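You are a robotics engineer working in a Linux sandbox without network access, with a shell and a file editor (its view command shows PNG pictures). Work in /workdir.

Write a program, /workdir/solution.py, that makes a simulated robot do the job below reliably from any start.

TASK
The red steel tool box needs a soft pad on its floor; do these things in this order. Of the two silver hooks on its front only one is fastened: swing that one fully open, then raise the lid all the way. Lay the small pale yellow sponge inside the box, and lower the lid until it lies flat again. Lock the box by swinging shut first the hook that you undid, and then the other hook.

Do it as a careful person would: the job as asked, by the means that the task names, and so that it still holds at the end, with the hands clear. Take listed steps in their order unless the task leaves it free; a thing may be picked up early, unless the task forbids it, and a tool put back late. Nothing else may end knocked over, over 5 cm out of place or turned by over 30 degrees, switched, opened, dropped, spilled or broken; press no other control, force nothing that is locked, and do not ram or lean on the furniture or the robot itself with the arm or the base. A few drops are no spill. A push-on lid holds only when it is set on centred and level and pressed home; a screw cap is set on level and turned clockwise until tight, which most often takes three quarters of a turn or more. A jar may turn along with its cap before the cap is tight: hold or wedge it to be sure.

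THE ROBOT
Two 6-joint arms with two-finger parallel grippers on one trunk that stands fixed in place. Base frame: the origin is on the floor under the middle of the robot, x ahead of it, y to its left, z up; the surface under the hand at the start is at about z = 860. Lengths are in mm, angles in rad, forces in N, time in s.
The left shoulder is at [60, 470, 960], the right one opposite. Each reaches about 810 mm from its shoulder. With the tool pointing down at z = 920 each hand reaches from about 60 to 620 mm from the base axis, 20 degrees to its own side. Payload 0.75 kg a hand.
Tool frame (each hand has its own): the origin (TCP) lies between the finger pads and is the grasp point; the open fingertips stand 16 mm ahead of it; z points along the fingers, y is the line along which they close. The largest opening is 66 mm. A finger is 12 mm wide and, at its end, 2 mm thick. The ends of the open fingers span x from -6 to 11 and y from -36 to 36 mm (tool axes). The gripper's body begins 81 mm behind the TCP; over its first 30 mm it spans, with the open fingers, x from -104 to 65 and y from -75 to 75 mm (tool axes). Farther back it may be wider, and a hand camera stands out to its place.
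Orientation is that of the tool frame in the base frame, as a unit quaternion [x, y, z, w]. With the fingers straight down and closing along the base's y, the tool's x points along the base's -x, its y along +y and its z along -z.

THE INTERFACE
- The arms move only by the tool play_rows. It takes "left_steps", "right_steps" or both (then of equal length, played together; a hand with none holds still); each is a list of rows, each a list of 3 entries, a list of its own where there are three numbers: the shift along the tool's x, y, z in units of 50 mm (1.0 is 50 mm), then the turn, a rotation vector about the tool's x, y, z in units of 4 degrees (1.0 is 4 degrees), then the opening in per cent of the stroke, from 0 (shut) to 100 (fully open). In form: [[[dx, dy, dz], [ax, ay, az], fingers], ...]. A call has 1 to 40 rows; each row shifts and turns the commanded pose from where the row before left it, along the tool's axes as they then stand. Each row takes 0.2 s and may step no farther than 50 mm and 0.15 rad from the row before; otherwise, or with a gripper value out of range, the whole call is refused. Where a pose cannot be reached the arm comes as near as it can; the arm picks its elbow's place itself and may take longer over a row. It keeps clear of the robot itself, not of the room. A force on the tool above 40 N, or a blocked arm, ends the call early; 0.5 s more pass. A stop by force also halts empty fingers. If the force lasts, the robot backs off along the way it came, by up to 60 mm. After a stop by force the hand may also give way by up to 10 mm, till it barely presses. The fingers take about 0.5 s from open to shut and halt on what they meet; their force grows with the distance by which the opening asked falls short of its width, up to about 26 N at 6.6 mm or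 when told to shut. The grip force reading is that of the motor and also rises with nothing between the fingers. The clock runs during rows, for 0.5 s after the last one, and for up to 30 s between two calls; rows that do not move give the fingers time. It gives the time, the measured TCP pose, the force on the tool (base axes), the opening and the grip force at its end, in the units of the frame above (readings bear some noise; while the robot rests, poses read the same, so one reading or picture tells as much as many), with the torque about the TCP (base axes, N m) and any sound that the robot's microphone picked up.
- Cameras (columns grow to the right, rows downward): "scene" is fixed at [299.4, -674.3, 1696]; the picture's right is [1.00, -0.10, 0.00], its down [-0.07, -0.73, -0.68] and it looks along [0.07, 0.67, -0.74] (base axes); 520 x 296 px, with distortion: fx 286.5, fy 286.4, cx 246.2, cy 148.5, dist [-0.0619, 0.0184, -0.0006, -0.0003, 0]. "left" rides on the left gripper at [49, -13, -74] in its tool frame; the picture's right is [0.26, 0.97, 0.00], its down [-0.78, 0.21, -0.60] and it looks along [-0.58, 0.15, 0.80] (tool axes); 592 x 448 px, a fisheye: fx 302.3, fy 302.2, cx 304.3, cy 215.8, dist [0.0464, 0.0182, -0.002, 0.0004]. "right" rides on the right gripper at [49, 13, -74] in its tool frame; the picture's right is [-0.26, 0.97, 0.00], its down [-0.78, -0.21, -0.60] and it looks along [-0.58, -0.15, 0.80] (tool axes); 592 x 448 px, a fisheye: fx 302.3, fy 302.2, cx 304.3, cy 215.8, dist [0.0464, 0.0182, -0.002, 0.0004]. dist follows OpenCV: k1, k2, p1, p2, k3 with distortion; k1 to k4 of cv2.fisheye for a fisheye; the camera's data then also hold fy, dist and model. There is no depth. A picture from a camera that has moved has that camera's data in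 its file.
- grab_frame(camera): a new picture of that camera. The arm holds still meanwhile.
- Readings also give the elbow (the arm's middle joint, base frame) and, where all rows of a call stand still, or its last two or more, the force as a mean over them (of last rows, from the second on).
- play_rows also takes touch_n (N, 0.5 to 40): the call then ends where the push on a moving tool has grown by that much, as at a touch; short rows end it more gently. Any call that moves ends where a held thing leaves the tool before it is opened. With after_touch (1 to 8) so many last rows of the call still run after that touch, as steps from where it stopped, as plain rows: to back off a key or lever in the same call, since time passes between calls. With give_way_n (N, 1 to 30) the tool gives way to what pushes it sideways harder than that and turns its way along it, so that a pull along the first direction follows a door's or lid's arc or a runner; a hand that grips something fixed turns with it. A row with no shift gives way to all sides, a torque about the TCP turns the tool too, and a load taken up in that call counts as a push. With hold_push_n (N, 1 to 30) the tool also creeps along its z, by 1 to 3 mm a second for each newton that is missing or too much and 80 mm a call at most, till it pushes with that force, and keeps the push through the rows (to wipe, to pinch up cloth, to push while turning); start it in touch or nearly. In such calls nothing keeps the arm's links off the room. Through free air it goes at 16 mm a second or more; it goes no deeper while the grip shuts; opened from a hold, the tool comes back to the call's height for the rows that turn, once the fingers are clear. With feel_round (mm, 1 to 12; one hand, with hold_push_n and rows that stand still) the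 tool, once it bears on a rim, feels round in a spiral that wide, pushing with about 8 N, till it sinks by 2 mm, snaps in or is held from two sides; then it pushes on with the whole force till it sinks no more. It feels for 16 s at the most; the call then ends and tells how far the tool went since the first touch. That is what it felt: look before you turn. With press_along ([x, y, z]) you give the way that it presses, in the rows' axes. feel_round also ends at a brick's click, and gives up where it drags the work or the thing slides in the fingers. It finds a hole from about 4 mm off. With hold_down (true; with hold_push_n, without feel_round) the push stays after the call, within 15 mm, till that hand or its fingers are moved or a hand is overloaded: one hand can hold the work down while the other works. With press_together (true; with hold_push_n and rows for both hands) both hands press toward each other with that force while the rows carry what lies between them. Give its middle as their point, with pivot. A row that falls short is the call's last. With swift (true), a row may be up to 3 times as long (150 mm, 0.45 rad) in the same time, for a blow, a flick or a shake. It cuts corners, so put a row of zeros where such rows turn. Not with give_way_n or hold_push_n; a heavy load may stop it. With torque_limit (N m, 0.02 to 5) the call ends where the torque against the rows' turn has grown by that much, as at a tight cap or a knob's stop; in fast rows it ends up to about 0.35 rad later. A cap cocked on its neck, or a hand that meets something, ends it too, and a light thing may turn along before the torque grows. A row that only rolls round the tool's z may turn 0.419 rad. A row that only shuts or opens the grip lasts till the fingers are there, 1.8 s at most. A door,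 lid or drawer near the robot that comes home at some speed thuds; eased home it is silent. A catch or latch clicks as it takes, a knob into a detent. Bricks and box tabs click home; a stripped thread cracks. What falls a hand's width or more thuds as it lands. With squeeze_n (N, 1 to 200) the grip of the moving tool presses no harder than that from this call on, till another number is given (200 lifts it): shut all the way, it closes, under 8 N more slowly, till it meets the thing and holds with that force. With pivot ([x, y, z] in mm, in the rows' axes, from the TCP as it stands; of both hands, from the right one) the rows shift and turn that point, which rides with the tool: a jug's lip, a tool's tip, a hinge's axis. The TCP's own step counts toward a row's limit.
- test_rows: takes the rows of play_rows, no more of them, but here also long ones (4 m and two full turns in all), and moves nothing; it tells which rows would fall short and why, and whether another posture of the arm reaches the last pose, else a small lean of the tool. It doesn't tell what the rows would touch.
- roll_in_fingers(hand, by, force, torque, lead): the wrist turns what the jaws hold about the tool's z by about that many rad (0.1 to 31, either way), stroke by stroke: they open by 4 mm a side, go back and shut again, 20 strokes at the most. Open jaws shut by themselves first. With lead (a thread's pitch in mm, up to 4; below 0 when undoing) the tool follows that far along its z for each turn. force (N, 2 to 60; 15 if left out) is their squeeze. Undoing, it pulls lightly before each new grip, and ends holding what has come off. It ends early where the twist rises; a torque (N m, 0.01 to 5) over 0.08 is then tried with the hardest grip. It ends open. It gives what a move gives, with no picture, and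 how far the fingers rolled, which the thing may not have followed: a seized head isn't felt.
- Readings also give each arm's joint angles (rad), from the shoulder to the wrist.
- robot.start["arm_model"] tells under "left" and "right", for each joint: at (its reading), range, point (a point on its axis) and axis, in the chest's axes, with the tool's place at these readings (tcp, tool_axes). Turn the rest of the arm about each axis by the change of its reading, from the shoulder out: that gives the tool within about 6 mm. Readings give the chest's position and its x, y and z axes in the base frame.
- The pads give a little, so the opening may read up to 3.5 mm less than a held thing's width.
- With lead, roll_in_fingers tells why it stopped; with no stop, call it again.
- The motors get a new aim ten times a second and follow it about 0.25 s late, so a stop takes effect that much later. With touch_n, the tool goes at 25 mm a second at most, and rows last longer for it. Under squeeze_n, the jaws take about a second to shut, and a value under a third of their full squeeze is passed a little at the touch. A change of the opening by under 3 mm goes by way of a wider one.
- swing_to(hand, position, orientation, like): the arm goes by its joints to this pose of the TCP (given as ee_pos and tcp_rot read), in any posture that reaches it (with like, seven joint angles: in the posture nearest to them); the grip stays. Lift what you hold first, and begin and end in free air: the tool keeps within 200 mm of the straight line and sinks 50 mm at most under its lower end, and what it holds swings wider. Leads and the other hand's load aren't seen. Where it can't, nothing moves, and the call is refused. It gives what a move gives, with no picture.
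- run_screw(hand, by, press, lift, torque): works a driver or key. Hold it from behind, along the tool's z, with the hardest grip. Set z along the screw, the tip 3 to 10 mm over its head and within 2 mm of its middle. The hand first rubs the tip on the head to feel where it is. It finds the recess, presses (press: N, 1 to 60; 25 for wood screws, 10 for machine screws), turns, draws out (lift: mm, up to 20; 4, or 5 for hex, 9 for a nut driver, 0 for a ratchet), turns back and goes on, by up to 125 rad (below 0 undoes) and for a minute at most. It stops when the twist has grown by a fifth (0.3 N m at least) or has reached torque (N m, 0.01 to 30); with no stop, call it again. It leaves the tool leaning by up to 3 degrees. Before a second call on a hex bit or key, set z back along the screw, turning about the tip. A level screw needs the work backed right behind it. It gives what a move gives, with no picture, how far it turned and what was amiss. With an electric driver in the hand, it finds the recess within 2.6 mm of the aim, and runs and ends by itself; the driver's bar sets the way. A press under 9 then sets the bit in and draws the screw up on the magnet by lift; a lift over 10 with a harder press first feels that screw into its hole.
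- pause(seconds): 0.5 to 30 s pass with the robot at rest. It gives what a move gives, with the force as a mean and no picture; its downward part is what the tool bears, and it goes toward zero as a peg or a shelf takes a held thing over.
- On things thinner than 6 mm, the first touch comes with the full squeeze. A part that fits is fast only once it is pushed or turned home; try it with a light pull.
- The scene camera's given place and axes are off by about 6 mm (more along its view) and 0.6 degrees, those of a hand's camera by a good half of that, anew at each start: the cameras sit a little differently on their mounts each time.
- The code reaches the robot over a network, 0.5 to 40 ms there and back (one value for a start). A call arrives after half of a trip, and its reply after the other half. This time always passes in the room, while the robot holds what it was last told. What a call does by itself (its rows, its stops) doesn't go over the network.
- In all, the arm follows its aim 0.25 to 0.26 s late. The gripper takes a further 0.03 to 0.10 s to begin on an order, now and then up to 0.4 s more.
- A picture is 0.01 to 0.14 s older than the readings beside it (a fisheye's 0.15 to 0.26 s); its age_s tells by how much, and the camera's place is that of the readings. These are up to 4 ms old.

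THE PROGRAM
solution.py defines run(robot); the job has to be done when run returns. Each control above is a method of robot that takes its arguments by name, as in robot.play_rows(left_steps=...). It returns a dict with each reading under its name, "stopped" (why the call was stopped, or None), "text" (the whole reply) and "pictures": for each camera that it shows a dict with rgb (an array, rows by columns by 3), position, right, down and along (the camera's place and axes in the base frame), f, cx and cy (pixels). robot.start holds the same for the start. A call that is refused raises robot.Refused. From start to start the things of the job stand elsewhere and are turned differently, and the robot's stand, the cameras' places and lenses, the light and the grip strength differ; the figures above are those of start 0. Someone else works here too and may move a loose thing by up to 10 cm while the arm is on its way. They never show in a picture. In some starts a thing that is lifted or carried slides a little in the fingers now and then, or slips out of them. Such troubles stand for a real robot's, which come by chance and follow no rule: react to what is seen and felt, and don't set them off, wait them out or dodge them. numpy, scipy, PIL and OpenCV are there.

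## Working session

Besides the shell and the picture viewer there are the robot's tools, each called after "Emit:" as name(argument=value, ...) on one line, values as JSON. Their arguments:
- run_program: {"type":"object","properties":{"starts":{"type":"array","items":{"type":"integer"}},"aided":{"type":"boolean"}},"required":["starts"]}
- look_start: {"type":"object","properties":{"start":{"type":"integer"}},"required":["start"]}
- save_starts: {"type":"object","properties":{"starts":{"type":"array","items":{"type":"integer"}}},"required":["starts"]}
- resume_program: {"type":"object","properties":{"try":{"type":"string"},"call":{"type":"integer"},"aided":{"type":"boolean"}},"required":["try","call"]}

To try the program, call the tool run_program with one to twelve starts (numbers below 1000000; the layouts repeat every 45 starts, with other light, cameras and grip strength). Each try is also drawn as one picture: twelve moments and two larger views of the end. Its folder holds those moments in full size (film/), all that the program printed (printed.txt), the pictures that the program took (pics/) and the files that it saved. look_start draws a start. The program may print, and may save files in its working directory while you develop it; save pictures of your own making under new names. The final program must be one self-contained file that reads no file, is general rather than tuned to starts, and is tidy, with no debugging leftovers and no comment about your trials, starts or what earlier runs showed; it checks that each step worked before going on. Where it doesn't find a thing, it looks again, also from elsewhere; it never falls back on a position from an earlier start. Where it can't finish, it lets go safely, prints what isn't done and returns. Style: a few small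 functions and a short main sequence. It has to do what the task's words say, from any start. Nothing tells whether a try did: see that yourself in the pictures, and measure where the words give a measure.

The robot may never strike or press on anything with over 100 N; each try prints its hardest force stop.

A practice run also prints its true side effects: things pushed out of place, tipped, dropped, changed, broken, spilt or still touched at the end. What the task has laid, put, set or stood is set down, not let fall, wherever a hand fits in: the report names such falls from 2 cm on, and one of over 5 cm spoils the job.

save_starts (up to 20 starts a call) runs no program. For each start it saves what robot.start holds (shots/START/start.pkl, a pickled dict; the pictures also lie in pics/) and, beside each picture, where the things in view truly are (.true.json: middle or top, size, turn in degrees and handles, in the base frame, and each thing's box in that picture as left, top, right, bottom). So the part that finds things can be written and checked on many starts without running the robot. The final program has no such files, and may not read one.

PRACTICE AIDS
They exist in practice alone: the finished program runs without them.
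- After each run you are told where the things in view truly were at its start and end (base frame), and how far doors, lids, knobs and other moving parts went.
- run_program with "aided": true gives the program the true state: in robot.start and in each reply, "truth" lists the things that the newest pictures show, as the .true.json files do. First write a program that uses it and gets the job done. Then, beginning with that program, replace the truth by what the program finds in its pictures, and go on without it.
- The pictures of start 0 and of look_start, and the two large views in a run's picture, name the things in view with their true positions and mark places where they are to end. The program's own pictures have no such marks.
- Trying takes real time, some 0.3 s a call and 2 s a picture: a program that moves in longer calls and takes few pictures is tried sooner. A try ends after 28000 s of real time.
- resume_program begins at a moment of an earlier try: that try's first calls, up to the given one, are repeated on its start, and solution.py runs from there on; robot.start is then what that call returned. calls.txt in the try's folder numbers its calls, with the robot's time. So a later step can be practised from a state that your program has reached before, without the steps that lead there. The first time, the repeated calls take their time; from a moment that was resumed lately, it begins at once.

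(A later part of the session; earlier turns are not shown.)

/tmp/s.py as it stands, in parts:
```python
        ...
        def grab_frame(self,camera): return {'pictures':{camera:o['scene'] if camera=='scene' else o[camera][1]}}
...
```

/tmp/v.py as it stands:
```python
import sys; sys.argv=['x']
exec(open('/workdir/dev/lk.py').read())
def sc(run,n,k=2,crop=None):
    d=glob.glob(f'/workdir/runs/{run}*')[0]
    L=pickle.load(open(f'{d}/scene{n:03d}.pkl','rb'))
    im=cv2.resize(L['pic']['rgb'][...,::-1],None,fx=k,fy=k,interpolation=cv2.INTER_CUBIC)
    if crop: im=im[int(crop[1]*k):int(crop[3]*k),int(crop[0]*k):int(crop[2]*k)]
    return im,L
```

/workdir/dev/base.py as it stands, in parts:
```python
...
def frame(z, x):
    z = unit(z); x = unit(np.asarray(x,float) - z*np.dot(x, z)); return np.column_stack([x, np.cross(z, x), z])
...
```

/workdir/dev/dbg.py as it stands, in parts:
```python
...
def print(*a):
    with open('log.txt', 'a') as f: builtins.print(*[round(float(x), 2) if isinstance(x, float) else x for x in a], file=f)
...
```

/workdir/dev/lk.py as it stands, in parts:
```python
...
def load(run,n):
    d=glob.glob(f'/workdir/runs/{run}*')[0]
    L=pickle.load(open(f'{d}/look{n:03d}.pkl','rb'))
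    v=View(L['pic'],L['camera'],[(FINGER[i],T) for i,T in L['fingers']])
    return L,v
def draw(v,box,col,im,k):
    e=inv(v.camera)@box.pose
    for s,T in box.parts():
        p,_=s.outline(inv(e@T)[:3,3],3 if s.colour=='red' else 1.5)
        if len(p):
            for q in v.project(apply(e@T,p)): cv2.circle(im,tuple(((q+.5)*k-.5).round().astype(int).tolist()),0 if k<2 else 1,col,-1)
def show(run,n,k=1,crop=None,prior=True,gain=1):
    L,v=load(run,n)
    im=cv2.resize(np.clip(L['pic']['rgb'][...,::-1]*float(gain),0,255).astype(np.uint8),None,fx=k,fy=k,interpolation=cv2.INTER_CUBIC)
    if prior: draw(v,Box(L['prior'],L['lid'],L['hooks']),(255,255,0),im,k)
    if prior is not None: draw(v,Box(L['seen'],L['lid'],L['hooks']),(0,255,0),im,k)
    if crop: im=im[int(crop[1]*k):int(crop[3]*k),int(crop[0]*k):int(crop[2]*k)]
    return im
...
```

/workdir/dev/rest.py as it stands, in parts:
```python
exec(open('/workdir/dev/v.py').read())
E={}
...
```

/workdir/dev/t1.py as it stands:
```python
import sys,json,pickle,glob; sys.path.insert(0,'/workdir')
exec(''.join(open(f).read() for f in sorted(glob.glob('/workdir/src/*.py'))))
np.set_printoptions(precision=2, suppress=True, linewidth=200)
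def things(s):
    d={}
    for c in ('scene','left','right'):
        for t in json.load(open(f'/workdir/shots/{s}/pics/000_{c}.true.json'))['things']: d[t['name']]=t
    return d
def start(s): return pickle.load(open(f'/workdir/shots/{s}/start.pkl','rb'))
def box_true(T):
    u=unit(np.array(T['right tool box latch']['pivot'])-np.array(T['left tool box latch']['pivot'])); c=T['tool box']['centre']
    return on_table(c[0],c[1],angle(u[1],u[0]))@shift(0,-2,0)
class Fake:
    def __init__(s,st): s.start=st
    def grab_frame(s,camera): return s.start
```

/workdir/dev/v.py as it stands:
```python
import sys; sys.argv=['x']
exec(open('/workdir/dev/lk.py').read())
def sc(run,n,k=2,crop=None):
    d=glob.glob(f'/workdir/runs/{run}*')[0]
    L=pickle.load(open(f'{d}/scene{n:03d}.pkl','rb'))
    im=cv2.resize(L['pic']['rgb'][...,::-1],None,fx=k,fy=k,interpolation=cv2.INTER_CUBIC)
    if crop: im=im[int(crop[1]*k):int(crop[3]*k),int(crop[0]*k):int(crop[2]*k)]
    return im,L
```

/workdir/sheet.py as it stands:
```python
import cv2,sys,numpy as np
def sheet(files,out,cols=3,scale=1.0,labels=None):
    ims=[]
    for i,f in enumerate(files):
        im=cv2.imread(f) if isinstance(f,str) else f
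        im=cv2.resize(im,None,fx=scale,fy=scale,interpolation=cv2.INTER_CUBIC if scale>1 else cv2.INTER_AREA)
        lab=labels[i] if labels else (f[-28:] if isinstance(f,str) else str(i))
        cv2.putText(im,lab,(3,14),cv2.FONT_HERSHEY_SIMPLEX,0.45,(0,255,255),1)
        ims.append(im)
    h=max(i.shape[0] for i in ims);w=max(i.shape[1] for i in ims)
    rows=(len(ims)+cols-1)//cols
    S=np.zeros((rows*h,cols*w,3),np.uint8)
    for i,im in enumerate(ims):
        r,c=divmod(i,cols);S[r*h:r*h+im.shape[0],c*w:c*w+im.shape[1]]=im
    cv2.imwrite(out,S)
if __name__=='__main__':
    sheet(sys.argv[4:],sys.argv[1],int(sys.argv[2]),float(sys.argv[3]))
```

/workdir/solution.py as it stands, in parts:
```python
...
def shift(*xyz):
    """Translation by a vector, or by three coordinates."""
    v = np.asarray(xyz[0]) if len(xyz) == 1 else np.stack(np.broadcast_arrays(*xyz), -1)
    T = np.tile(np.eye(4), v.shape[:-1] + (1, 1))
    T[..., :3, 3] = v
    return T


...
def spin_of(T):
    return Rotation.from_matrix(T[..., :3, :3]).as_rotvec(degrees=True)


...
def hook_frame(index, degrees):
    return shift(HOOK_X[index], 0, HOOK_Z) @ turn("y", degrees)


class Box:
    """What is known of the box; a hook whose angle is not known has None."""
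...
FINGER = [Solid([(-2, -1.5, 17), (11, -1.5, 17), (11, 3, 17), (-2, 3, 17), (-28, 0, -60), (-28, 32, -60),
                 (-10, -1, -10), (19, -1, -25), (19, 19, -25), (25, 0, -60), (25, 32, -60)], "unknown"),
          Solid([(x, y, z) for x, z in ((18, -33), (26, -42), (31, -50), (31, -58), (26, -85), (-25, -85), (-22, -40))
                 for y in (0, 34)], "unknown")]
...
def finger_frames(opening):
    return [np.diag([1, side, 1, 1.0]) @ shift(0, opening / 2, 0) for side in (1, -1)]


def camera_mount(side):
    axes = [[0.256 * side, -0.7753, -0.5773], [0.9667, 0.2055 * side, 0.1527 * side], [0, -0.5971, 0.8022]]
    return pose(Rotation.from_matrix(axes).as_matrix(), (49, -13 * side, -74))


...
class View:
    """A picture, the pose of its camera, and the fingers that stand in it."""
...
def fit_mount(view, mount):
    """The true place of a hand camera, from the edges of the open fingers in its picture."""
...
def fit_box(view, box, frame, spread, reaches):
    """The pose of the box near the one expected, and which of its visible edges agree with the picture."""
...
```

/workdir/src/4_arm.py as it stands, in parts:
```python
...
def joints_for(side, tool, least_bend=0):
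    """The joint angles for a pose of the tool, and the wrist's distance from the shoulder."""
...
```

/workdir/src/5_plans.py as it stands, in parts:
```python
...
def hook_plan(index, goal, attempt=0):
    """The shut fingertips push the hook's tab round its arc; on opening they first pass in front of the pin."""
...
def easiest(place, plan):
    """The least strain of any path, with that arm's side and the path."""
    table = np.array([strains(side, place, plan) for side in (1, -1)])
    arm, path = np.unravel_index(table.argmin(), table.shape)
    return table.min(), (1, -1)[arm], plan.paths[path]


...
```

```bash
cd /workdir && sed -n '/== raise/,/== shut the hook that/p' runs/035_start125/log.txt | cut -c1-170; cat dev/lk.py
```

```text
== raise the lid
plan 1 0.02 480.0 [ 0.    0.87 -0.5 ] [ 0.    0.87 -0.5 ]
  scene6 288/415 [-0.1  0.2 -0.1] [-18.7   4.7]
  look8 l 146/150 [0.6 0.1 0.8] [ 0.   0.3 -0.2] left=60.0 lid=-0.0 right=60.0
  look9 l 82/96 [-0.5 -0.4 -0.1] [ 0.2  0.4 -0.1] left=60.0 lid=-0.0 right=60.0
   off [-1.4  0.1  1.3]
  look10 l 72/88 [-0.1  1.1  0.1] [ 0.4  0.2 -0.2] left=60.0 lid=-0.0 right=60.0
   off [-0.8  0.6 -0.3]
pinch 11.5 [-0.5  0.7 -0.1]
carried 11.5 [-0.5  0.5  3.5]
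  scene7 364/427 [-2.   0.2 -0.2] [-19.6   5.7]
  look11 l 66/72 [ 0.   0.  -3.7] [ 0.3 -1.1  0.4] left=60.0 lid=105.0 right=60.0
== lay the sponge in the box
plan -1 0.16 515.0 [-0.4  -0.06 -0.91] [-0.4   0.08 -0.91]
sponge 0.94 [(array([ 338., -262.,  103.]), 12)]
hover [ 5. -9.  3. 12.]
width 35.0
carried 35.0 [-1.2  0.1 -0.6]
laid 3550
== lower the lid
plan 1 0.05 479.0 [ 0.    0.87 -0.5 ] [ 0.    0.87 -0.5 ]
  scene8 359/427 [ 0.1  0.  -0. ] [-19.5   5.6]
  look12 l 65/71 [-0.3  0.5 -0.6] [-0. -0.  0.] left=60.0 lid=105.0 right=60.0
  look13 l 44/47 [ 0.  -0.   0.1] [-0.  -0.1  0. ] left=60.0 lid=105.0 right=60.0
   off [ 0.1  1.5 -1.2]
  look14 l 42/47 [0.1 0.1 0.1] [-0. -0.  0.] left=60.0 lid=105.0 right=60.0
   off [-0.5  1.2  0. ]
pinch 11.7 [ 0.1 -0.  -1.3]
carried 11.7 [1.  1.  0.7]
  scene9 274/413 [ 0.2 -0.6 -0. ] [-19.1   4.4]
  look15 l 146/151 [ 1.6 -0.7  1.8] [-0.   0.6 -0.4] left=60.0 lid=-0.0 right=60.0
== shut the hook that was undone
exec(open('/workdir/dev/t1.py').read())
from sheet import sheet
def load(run,n):
    d=glob.glob(f'/workdir/runs/{run}*')[0]
    L=pickle.load(open(f'{d}/look{n:03d}.pkl','rb'))
    v=View(L['pic'],L['camera'],[(FINGER[i],T) for i,T in L['fingers']])
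    return L,v
def draw(v,box,col,im,k):
    e=inv(v.camera)@box.pose
    for s,T in box.parts():
        p,_=s.outline(inv(e@T)[:3,3],3 if s.colour=='red' else 1.5)
        if len(p):
            for q in v.project(apply(e@T,p)): cv2.circle(im,tuple(((q+.5)*k-.5).round().astype(int).tolist()),0 if k<2 else 1,col,-1)
def show(run,n,k=1,crop=None,prior=True,gain=1):
    L,v=load(run,n)
    im=cv2.resize(np.clip(L['pic']['rgb'][...,::-1]*float(gain),0,255).astype(np.uint8),None,fx=k,fy=k,interpolation=cv2.INTER_CUBIC)
    if prior: draw(v,Box(L['prior'],L['lid'],L['hooks']),(255,255,0),im,k)
    if prior is not None: draw(v,Box(L['seen'],L['lid'],L['hooks']),(0,255,0),im,k)
    if crop: im=im[int(crop[1]*k):int(crop[3]*k),int(crop[0]*k):int(crop[2]*k)]
    return im
if __name__=='__main__' and len(sys.argv)>2:
    ns=[int(a) for a in sys.argv[2:]]
    sheet([show(sys.argv[1],n) for n in ns],'/tmp/a.png',3 if len(ns)>4 else 2,1,[str(n) for n in ns])
```

```bash
cd /workdir && python3 - <<'E'
import cv2,numpy as np,glob
d='runs/034_start129/pics/'
ims=[]
for n in ['162_left','188_left','213_left','244_left']:
    im=cv2.imread(d+n+'.png'); im=np.clip(im*1.6,0,255).astype(np.uint8); cv2.putText(im,'034 '+n,(5,20),0,0.7,(255,255,255),2); ims.append(im)
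exec(open('dev/v.py').read())
for n in (23,10):
    im=show('035_start129',n,1,None,False,1.6); cv2.putText(im,'035 look%d'%n,(5,20),0,0.7,(255,255,255),2); ims.append(im)
S=np.vstack([np.hstack(ims[:3]),np.hstack(ims[3:6])])
cv2.imwrite('/tmp/a.png',S)
E
cat runs/034_start129/pics/162_left.json | head -c 900; cat dev/t1.py | head -40
```

```text
{"position": [88.1, 298.2, 1002.3], "right": [-0.2399, 0.9642, 0.1128], "down": [0.4973, 0.0223, 0.8673], "along": [0.8337, 0.2641, -0.4848], "f": 302.3, "cx": 304.3, "cy": 215.8, "fy": 302.2, "dist": [0.0464, 0.0182, -0.002, 0.0004], "model": "fisheye", "age_s": 0.184}import sys,json,pickle,glob; sys.path.insert(0,'/workdir')
exec(''.join(open(f).read() for f in sorted(glob.glob('/workdir/src/*.py'))))
np.set_printoptions(precision=2, suppress=True, linewidth=200)
def things(s):
    d={}
    for c in ('scene','left','right'):
        for t in json.load(open(f'/workdir/shots/{s}/pics/000_{c}.true.json'))['things']: d[t['name']]=t
    return d
def start(s): return pickle.load(open(f'/workdir/shots/{s}/start.pkl','rb'))
def box_true(T):
    u=unit(np.array(T['right tool box latch']['pivot'])-np.array(T['left tool box latch']['pivot'])); c=T['tool box']['centre']
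    return on_table(c[0],c[1],angle(u[1],u[0]))@shift(0,-2,0)
class Fake:
    def __init__(s,st): s.start=st
    def grab_frame(s,camera): return s.start
```

View /tmp/a.png

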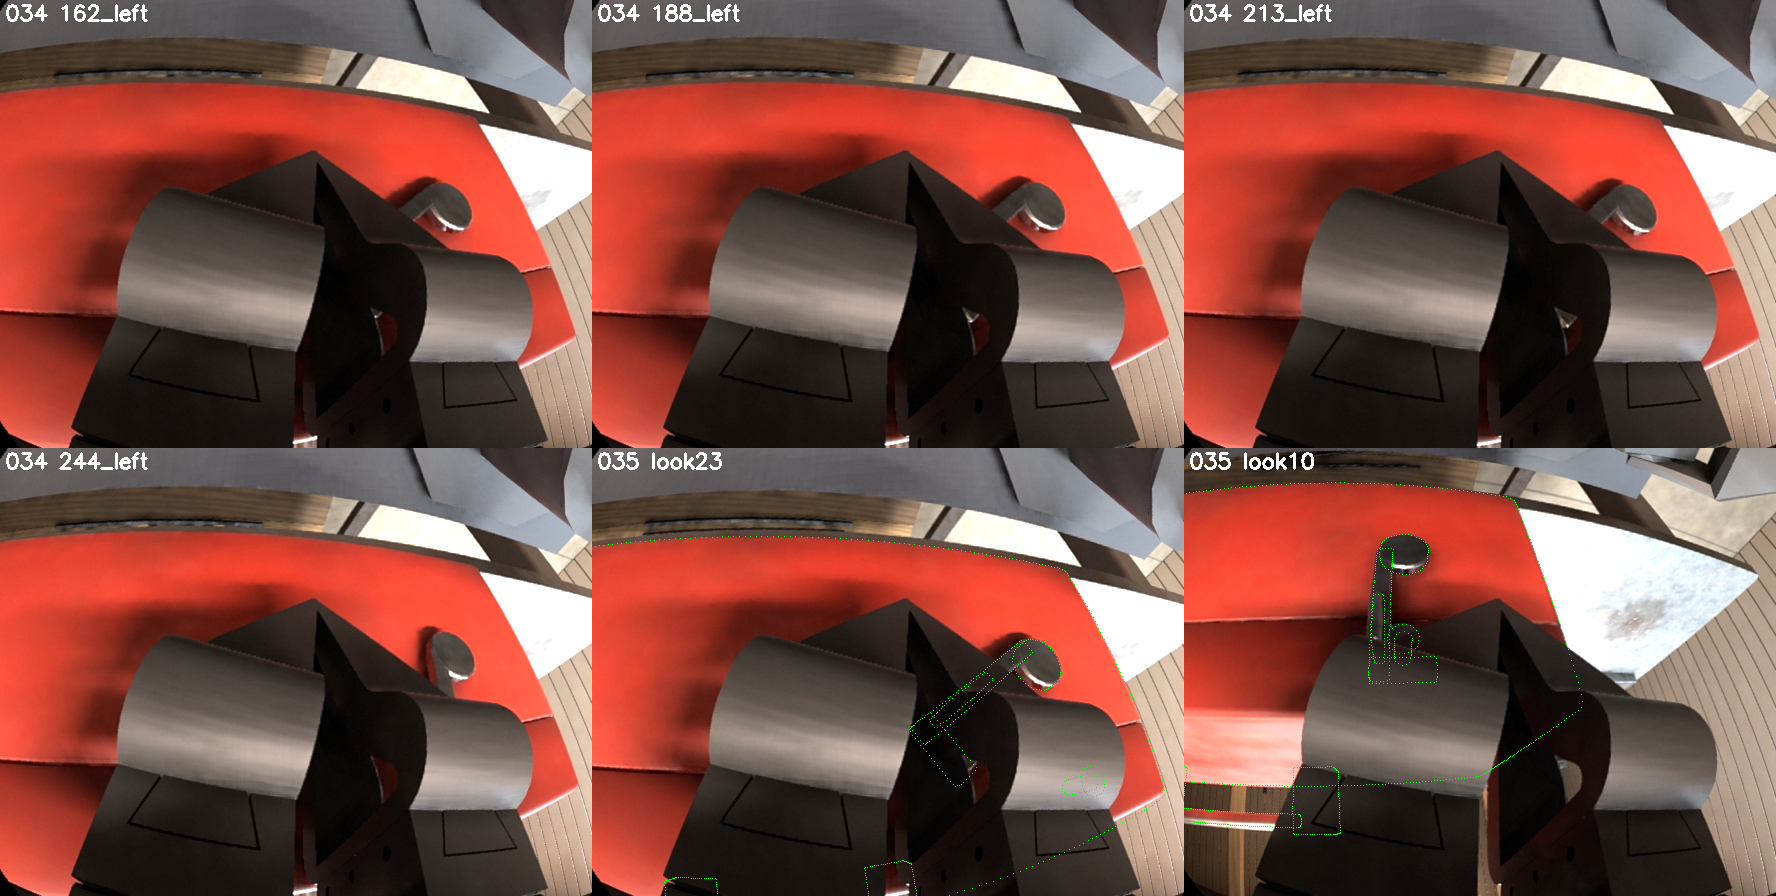

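```bash
cd /workdir; ls runs/034_start129/film
```

```text
00_0s.png
01_69s.png
02_109s.png
03_133s.png
04_188s.png
05_280s.png
06_378s.png
07_454s.png
08_527s.png
09_577s.png
10_624s.png
11_688s.png
```

View /workdir/runs/034_start129/film.png

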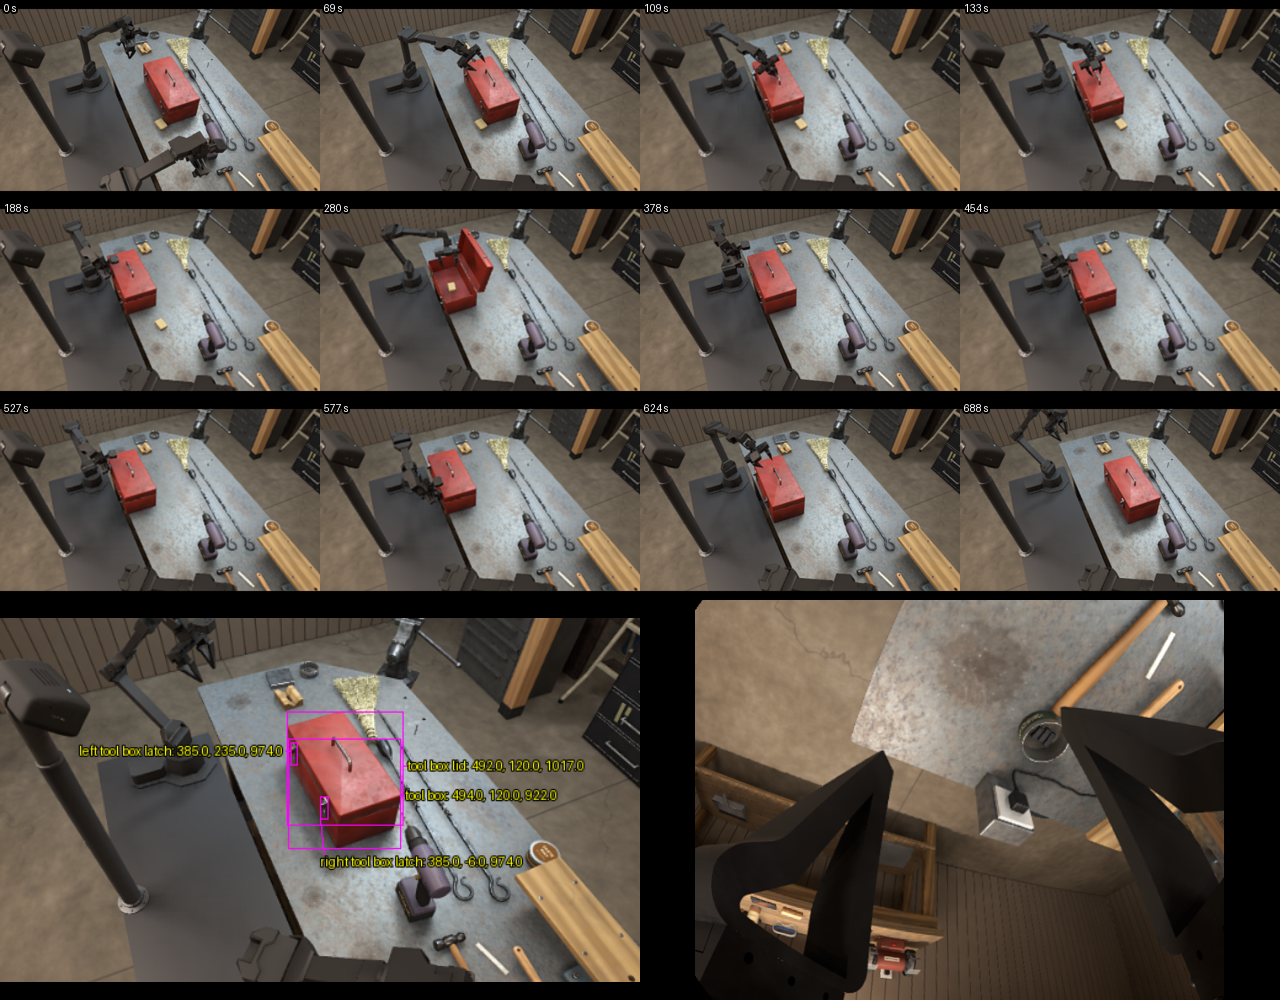

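```bash
cd /workdir
cat > dev/probe.py <<'E'
def run(robot):
    for c in ("left", "scene"):
        r = robot.grab_frame(camera=c)
        print([(t["name"], t["now"]) for t in r.get("truth", []) if "tool box" in t["name"] and "now" in t])
    r = robot.pause(seconds=0.5)
    print({k: r[k] for k in r if k.startswith("left")})
E
cp dev/probe.py solution.py; sed -n '130,140p' runs/034_start129/calls.txt
```

```text
130 339.1 s grab_frame
131 340.9 s play_rows
132 344.9 s play_rows
133 344.9 s grab_frame
134 346.7 s play_rows
135 346.7 s grab_frame
136 348.6 s play_rows
137 348.6 s grab_frame
138 351.2 s play_rows
139 353.3 s play_rows
140 355.6 s play_rows
```

Emit:
resume_program(try="034_start129", call=141, aided=true)

```text
start 129: the program ran to its end; ended at 359 s after 3 calls; force stops 0; side effects: toolbox was pushed out of place; picture: runs/036_start129/film.png
truly, at the start (base frame, mm): left tool box latch middle [379.0, 232.0, 974.0], turned to 0.0 degrees (shut 0.0, open 60.0); tool box lid middle [486.0, 116.0, 1017.0], turned to -0.0 degrees (shut 0.0, open 105.0); waxing sponge middle [350.0, -70.0, 874.0]; tool box middle [488.0, 116.0, 922.0], turned -90.0 degrees; right tool box latch middle [377.0, -31.0, 955.0], turned to 60.0 degrees (shut 0.0, open 60.0); cordless drill middle [514.0, -329.0, 998.0], turned 82.0 degrees; drill chuck middle [528.0, -231.0, 1058.0], turned to 0.0 degrees (shut 0.0, open 360.0); ball-peen hammer middle [532.0, -598.0, 873.0], turned 86.0 degrees; drill battery middle [514.0, -324.0, 884.0], turned 82.0 degrees; soapstone stick middle [620.0, -540.0, 862.0], turned -75.0 degrees
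truly, at the end (base frame, mm): left tool box latch middle [182.0, 373.0, 955.0], turned to 60.0 degrees (shut 0.0, open 60.0); tool box lid middle [288.0, 279.0, 1017.0], turned to -0.0 degrees (shut 0.0, open 105.0); tool box middle [291.0, 279.0, 922.0], turned -91.0 degrees; right tool box latch middle [179.0, 133.0, 955.0], turned to 60.0 degrees (shut 0.0, open 60.0)
truly, parts that move: left tool box latch turns from 0 (shut) to 60 (open) degrees: 0 at the start, 0 to 60 on the way, 60 at the end; tool box lid turns from 0 (shut) to 105 (open) degrees: -0 at the start, -0 to 105 on the way, -0 at the end; right tool box latch turns from 0 (shut) to 60 (open) degrees: 60 at the start, 60 to 60 on the way, 60 at the end; drill chuck turns from 0 (shut) to 360 (open) degrees: 0 at the start, 0 to 0 on the way, 0 at the end
[('left tool box latch', 60.0), ('tool box lid', -0.0), ('right tool box latch', 60.0)]
[('left tool box latch', 60.0), ('tool box lid', -0.0), ('right tool box latch', 60.0)]
{'left_ee_pos': [164.3, 329.4, 979.6], 'left_tcp_rot': [0.02, 0.977, 0.102, 0.189], 'left_ft_force': [3.2, -3.4, -8.7], 'left_mean force': [2.82, -3.26, -8.76], 'left_ft_torque': [-0.26, -0.14, -0.12], 'left_gripper_width': 0.1, 'left_finger_force': 17.0, 'left_joint angles': [1.405, -0.55, 0.0, 2.412, -0.415, 1.431, 1.452], 'left_elbow': [43.8, 573.5, 1248.5]}
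```

```bash
cd /workdir && ls runs/036_start129 runs/036_start129/pics | head -30
```

```text
runs/036_start129:
calls.txt
film
film.png
pics
printed.txt
solution.py

runs/036_start129/pics:
173_left.json
173_left.png
174_scene.json
174_scene.png
```

Emit:
resume_program(try="034_start129", call=139, aided=true)

```text
start 129: the program ran to its end; ended at 354 s after 3 calls; force stops 0; side effects: toolbox was pushed out of place; picture: runs/037_start129/film.png
truly, at the start (base frame, mm): left tool box latch middle [379.0, 232.0, 974.0], turned to 0.0 degrees (shut 0.0, open 60.0); tool box lid middle [486.0, 116.0, 1017.0], turned to -0.0 degrees (shut 0.0, open 105.0); waxing sponge middle [350.0, -70.0, 874.0]; tool box middle [488.0, 116.0, 922.0], turned -90.0 degrees; right tool box latch middle [377.0, -31.0, 955.0], turned to 60.0 degrees (shut 0.0, open 60.0); cordless drill middle [514.0, -329.0, 998.0], turned 82.0 degrees; drill chuck middle [528.0, -231.0, 1058.0], turned to 0.0 degrees (shut 0.0, open 360.0); ball-peen hammer middle [532.0, -598.0, 873.0], turned 86.0 degrees; drill battery middle [514.0, -324.0, 884.0], turned 82.0 degrees; soapstone stick middle [620.0, -540.0, 862.0], turned -75.0 degrees
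truly, at the end (base frame, mm): left tool box latch middle [182.0, 373.0, 955.0], turned to 60.0 degrees (shut 0.0, open 60.0); tool box lid middle [288.0, 279.0, 1017.0], turned to -0.0 degrees (shut 0.0, open 105.0); tool box middle [291.0, 279.0, 922.0], turned -91.0 degrees; right tool box latch middle [179.0, 133.0, 955.0], turned to 60.0 degrees (shut 0.0, open 60.0)
truly, parts that move: left tool box latch turns from 0 (shut) to 60 (open) degrees: 0 at the start, 0 to 60 on the way, 60 at the end; tool box lid turns from 0 (shut) to 105 (open) degrees: -0 at the start, -0 to 105 on the way, -0 at the end; right tool box latch turns from 0 (shut) to 60 (open) degrees: 60 at the start, 60 to 60 on the way, 60 at the end; drill chuck turns from 0 (shut) to 360 (open) degrees: 0 at the start, 0 to 0 on the way, 0 at the end
[('left tool box latch', 60.0), ('tool box lid', -0.0), ('right tool box latch', 60.0)]
[('left tool box latch', 60.0), ('tool box lid', -0.0), ('right tool box latch', 60.0)]
{'left_ee_pos': [163.2, 322.5, 953.8], 'left_tcp_rot': [0.019, 0.976, 0.102, 0.19], 'left_ft_force': [2.9, -2.0, -9.8], 'left_mean force': [2.63, -2.63, -9.4], 'left_ft_torque': [-0.31, -0.08, -0.14], 'left_gripper_width': 0.1, 'left_finger_force': 17.2, 'left_joint angles': [1.417, -0.485, 0.0, 2.461, -0.422, 1.333, 1.513], 'left_elbow': [48.8, 555.5, 1254.5]}
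```

```bash
cd /workdir && cp bak/final_034.py solution.py && cat > /tmp/p1.py <<'E'
exec(open('/workdir/dev/v.py').read())
import glob
def pic(f):
    p=json.load(open(f[:-4]+'.json')); p['rgb']=cv2.imread(f)[...,::-1].copy(); return p
p0=pic('/workdir/runs/034_start129/pics/000_left.png')
mount=fit_mount(View(p0),camera_mount(1)); print('mount',mount[:3,3],spin_of(inv(camera_mount(1))@mount))
L,v=load('035_start129',23); print('mount035',L['mount'][:3,3])
ref=inv(L['seen'])@L['pose']   # hand in the box frame
refread=View(L['pic']).camera
ims=[]
for f in ['034_start129/pics/162_left.png',glob.glob('/workdir/runs/037*/pics/*left.png')[0][14:],glob.glob('/workdir/runs/036*/pics/*left.png')[0][14:]]:
    p=pic('/workdir/runs/'+f)
    read=View(p).camera
    cam=L['seen']@ref@mount@inv(refread)@read
    v=View(p,cam,[(s,inv(mount)@T) for T in finger_frames(0) for s in FINGER])
    box=Box(L['seen'],0,[60,60])
    seen,agree=fit_box(v,box,cam@inv(mount),np.repeat([9,1.5],3),(40,20,10,5,3,3))
    hand=inv(seen)@cam@inv(mount)
    tip=hand@shift(4.4,0,15.2)
    print(f,agree.sum(),len(agree),'tip in hook frame(60)',(inv(hook_frame(0,60))@tip)[:3,3],'axes',(inv(hook_frame(0,60))@tip)[:3,:3].T.round(2).tolist())
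    im=cv2.resize(np.clip(p['rgb'][...,::-1]*1.8,0,255).astype(np.uint8),None,fx=1.5,fy=1.5)
    draw(v,Box(seen,0,[60,60]),(0,255,0),im,1.5); ims.append(im)
cv2.imwrite('/tmp/a.png',np.hstack(ims[1:]))
E
python3 /tmp/p1.py
```

```text
mount [ 47.9  -13.15 -74.63] [-0.03 -0.05 -0.11]
mount035 [ 47.9  -13.15 -74.63]
034_start129/pics/162_left.png 93 101 tip in hook frame(60) [  41.58 -122.64   55.82] axes [[0.27, -0.93, -0.27], [-0.71, -0.0, -0.7], [0.65, 0.38, -0.66]]
037_start129/pics/170_left.png 95 103 tip in hook frame(60) [  43.08 -119.07   54.15] axes [[0.27, -0.93, -0.27], [-0.71, -0.0, -0.71], [0.65, 0.38, -0.65]]
036_start129/pics/173_left.png 100 109 tip in hook frame(60) [  18.22 -119.14   62.26] axes [[0.27, -0.92, -0.27], [-0.71, 0.0, -0.71], [0.65, 0.38, -0.65]]
```

View /tmp/a.png

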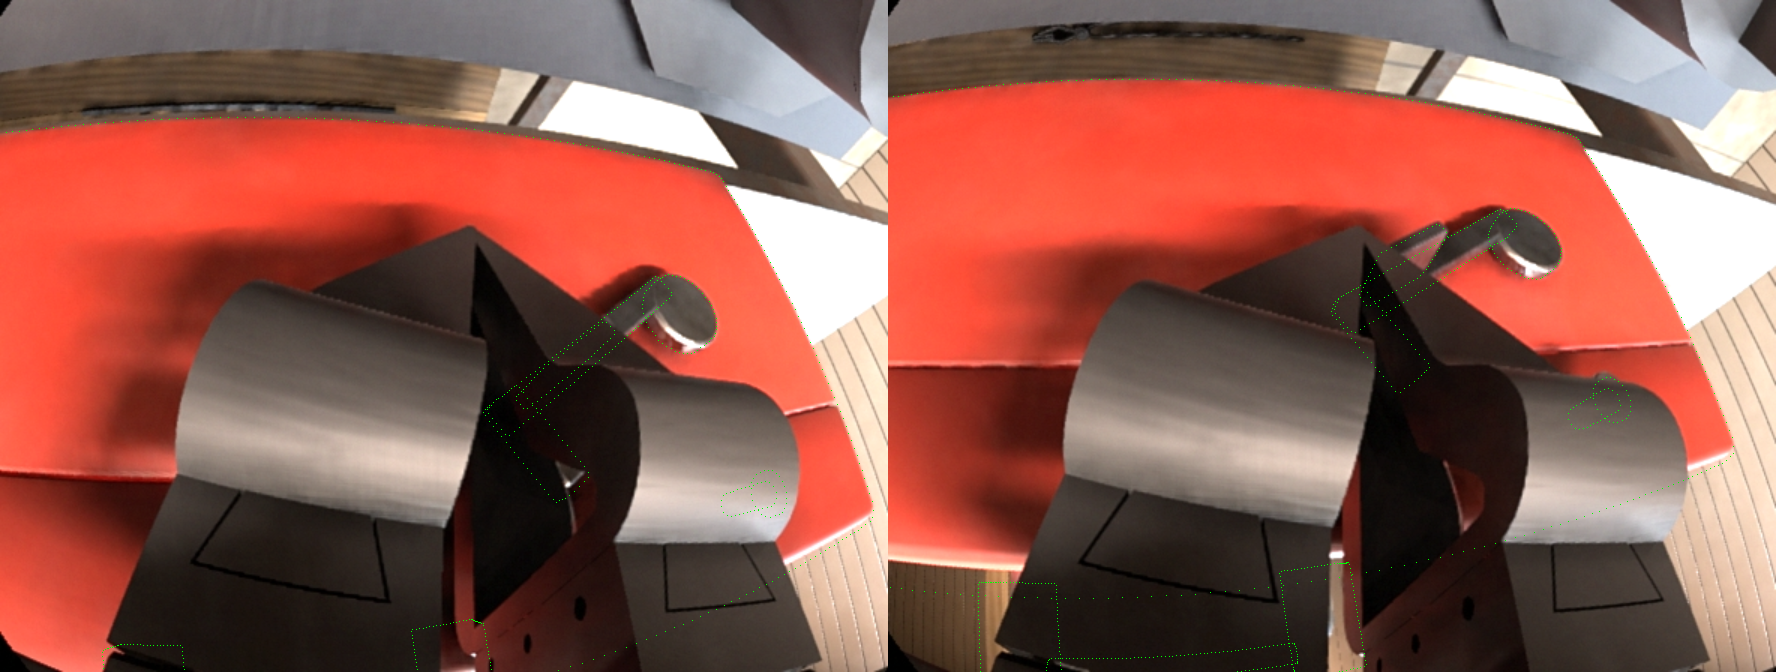

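```bash
cd /workdir && cat > /tmp/p2.py <<'E'
exec(open('/workdir/dev/v.py').read())
L,v=load('035_start129',23)
plan=hook_plan(0,0)
s,side,path=easiest(L['prior'],plan)
print(s,side)
for T in path[1:-1]:
    tip=inv(hook_frame(0,60))@T@shift(4.4,0,15.2)
    print(tip[:3,3],tip[:3,2], joints_for(1,L['prior']@T)[0])
print('pre', (inv(hook_frame(0,60))@path[1]@shift(4.4,0,15.2-14))[:3,3])
E
python3 /tmp/p2.py
```

```text
0.0169 1
[  49.83 -118.49   43.52] [ 0.66  0.37 -0.66] [-74.47 -18.82 134.9   26.36  73.76 -80.72]
[  41.53 -118.49   50.4 ] [ 0.66  0.37 -0.66] [-74.63 -19.57 133.13  26.03  76.09 -79.71]
[  27.76 -118.49   55.35] [ 0.66  0.37 -0.66] [-74.39 -21.5  131.36  25.72  79.32 -77.85]
[  16.63 -118.49   57.87] [ 0.66  0.37 -0.66] [-74.07 -23.12 130.12  25.57  81.76 -76.32]
[   3.96 -118.49   57.63] [ 0.66  0.37 -0.66] [-73.41 -25.29 129.2   25.52  84.28 -74.4 ]
[  -6.8  -118.49   55.66] [ 0.66  0.37 -0.66] [-72.63 -27.32 128.66  25.54  86.27 -72.6 ]
[ -16.8  -118.49   51.74] [ 0.66  0.37 -0.66] [-71.62 -29.48 128.46  25.62  87.98 -70.68]
[ -25.93 -118.49   46.38] [ 0.66  0.37 -0.66] [-70.37 -31.71 128.51  25.74  89.4  -68.62]
[ -34.07 -118.49   39.83] [ 0.66  0.37 -0.66] [-68.87 -33.97 128.79  25.89  90.53 -66.41]
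[ -40.33 -118.49   32.96] [ 0.66  0.37 -0.66] [-67.27 -36.02 129.26  26.04  91.26 -64.28]
pre [  40.65 -123.73   52.7 ]
```

```bash
cd /workdir
cat > /tmp/p3.py <<'E'
exec(open('/workdir/dev/v.py').read())
import re,collections
C=np.array(list(itertools.product((-20, 0, 15, 30, 45), (-20, 0, 15, 25, 35), (6, 10, 15, 22, 35, 50, 65), range(-45, 46, 15))))
P={g:hook_plan(0,g) for g in (0,60)}
use=collections.Counter(); meas=[]
for f in sorted(glob.glob('/workdir/runs/0[23]*/log.txt')):
    sec=None; last=None
    for l in open(f):
        if l.startswith('=='): sec=l
        if l.startswith('plan'): last=l
        if l.startswith('sweep'):
            z=[np.array(m.split(),float) for m in re.findall(r'\[([^\]]*)\]',last)]
            g=60 if 'open' in sec else 0
            d=norm(P[g].paths[:,1,:3,2]-z[0],axis=1)+norm(P[g].paths[:,-2,:3,2]-z[1],axis=1)
            use[(g,*C[d.argmin()][:3])]+=1; sw=g
        if l.startswith('hook') and 'None' not in l: meas.append(float(l.split()[2]))
for k,n in sorted(use.items()):
    g=k[0]; i=np.where((C[:,:3]==k[1:]).all(1)&(C[:,3]==0))[0][0]
    tip=(P[g].paths[i,1:-1]@shift(4.4,0,15.2))[:,:3,3]-[-120,0,85]
    print(k,n,np.hypot(tip[:,0],tip[:,2]).round().astype(int).tolist())
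m=np.array(meas); print(np.sort(m[m<30]).round(1).tolist()); print(np.sort(m[m>30]).round(1).tolist())
E
python3 /tmp/p3.py
```

```text
(0, np.int64(15), np.int64(15), np.int64(15)) 1 [66, 65, 63, 60, 58, 56, 54, 53, 52, 52]
(0, np.int64(15), np.int64(15), np.int64(22)) 4 [66, 65, 62, 60, 58, 56, 54, 53, 52, 52]
(0, np.int64(15), np.int64(15), np.int64(35)) 59 [66, 66, 62, 59, 57, 55, 54, 53, 53, 52]
(0, np.int64(15), np.int64(15), np.int64(50)) 6 [66, 65, 62, 59, 57, 55, 54, 53, 53, 53]
(0, np.int64(30), np.int64(15), np.int64(22)) 3 [66, 65, 62, 59, 57, 55, 53, 52, 52, 52]
(0, np.int64(30), np.int64(25), np.int64(35)) 14 [65, 62, 58, 56, 55, 54, 53, 52, 52, 52]
(0, np.int64(45), np.int64(25), np.int64(15)) 3 [65, 62, 60, 57, 54, 53, 52, 52, 52, 52]
(0, np.int64(45), np.int64(25), np.int64(22)) 19 [65, 62, 59, 57, 55, 53, 52, 52, 52, 52]
(0, np.int64(45), np.int64(35), np.int64(10)) 4 [62, 59, 57, 55, 53, 52, 52, 52, 52, 52]
(0, np.int64(45), np.int64(35), np.int64(15)) 8 [62, 60, 57, 55, 53, 52, 52, 52, 52, 52]
(0, np.int64(45), np.int64(35), np.int64(22)) 3 [62, 60, 57, 55, 53, 53, 52, 52, 52, 52]
(60, np.int64(15), np.int64(15), np.int64(15)) 2 [55, 53, 52, 51, 50, 50, 50, 50, 50, 50]
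(60, np.int64(15), np.int64(15), np.int64(22)) 4 [55, 53, 52, 51, 50, 50, 50, 50, 50, 50]
(60, np.int64(15), np.int64(15), np.int64(35)) 30 [54, 53, 52, 51, 50, 50, 50, 50, 50, 50]
(60, np.int64(15), np.int64(15), np.int64(50)) 4 [53, 53, 52, 51, 50, 50, 50, 50, 50, 50]
(60, np.int64(15), np.int64(15), np.int64(65)) 1 [53, 53, 52, 51, 50, 50, 50, 50, 50, 50]
(60, np.int64(30), np.int64(15), np.int64(6)) 3 [57, 56, 54, 52, 51, 50, 50, 50, 50, 50]
(60, np.int64(30), np.int64(15), np.int64(10)) 7 [57, 56, 54, 52, 51, 50, 50, 50, 50, 50]
(60, np.int64(30), np.int64(25), np.int64(35)) 1 [56, 55, 54, 52, 51, 50, 50, 50, 50, 50]
(60, np.int64(45), np.int64(25), np.int64(10)) 1 [58, 57, 57, 55, 53, 51, 50, 50, 50, 50]
(60, np.int64(45), np.int64(25), np.int64(15)) 1 [58, 57, 57, 55, 53, 51, 50, 50, 50, 50]
(60, np.int64(45), np.int64(35), np.int64(15)) 8 [58, 57, 57, 55, 53, 52, 50, 50, 50, 50]
[-1.7, -1.4, -1.3, -1.3, -1.1, -1.0, -1.0, -1.0, -1.0, -1.0, -1.0, -1.0, -0.9, -0.9, -0.9, -0.9, -0.9, -0.9, -0.9, -0.8, -0.8, -0.8, -0.8, -0.8, -0.8, -0.8, -0.8, -0.7, -0.7, -0.7, -0.7, -0.7, -0.7, -0.7, -0.7, -0.7, -0.6, -0.6, -0.6, -0.6, -0.6, -0.6, -0.6, -0.6, -0.6, -0.6, -0.6, -0.5, -0.5, -0.5, -0.5, -0.5, -0.5, -0.5, -0.5, -0.5, -0.5, -0.4, -0.4, -0.4, -0.4, -0.4, -0.4, -0.4, -0.4, -0.4, -0.3, -0.3, -0.3, -0.3, -0.3, -0.3, -0.3, -0.3, -0.3, -0.3, -0.3, -0.2, -0.2, -0.2, -0.2, -0.2, -0.2, -0.2, -0.2, -0.2, -0.1, -0.1, -0.1, -0.1, -0.1, -0.1, -0.1, -0.1, -0.0, -0.0, -0.0, -0.0, 0.0, 0.0, 0.0, 0.0, 0.0, 0.0, 0.1, 0.1, 0.1, 0.1, 0.1, 0.1, 0.1, 0.1, 0.1, 0.1, 0.1, 0.1, 0.1, 0.1, 0.1, 0.1, 0.2, 0.2, 0.2, 0.2, 0.2, 0.2, 0.2, 0.2, 0.2, 0.2, 0.2, 0.2, 0.2, 0.2, 0.2, 0.2, 0.2, 0.2, 0.3, 0.3, 0.3, 0.3, 0.3, 0.3, 0.3, 0.3, 0.3, 0.3, 0.3, 0.3, 0.3, 0.3, 0.3, 0.3, 0.4, 0.4, 0.4, 0.4, 0.4, 0.4, 0.4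, 0.4, 0.4, 0.4, 0.4, 0.4, 0.5, 0.5, 0.5, 0.5, 0.5, 0.6, 0.6, 0.7, 0.7, 0.8, 0.8, 0.8, 0.9, 0.9, 1.5, 1.9, 1.9, 2.0]
[59.0, 59.0, 59.4, 59.5, 59.6, 59.6, 59.6, 59.6, 59.7, 59.7, 59.8, 59.8, 59.8, 59.8, 59.8, 59.8, 59.8, 59.8, 59.8, 59.8, 59.8, 59.8, 59.9, 59.9, 59.9, 59.9, 59.9, 60.0, 60.0, 60.0, 60.0, 60.0, 60.0, 60.0, 60.0, 60.0, 60.0, 60.1, 60.1, 60.1, 60.1, 60.1, 60.1, 60.1, 60.1, 60.1, 60.1, 60.2, 60.2, 60.2, 60.2, 60.2, 60.2, 60.2, 60.2, 60.2, 60.2, 60.3, 60.3, 60.4, 60.4, 60.5, 60.5, 60.6]
```

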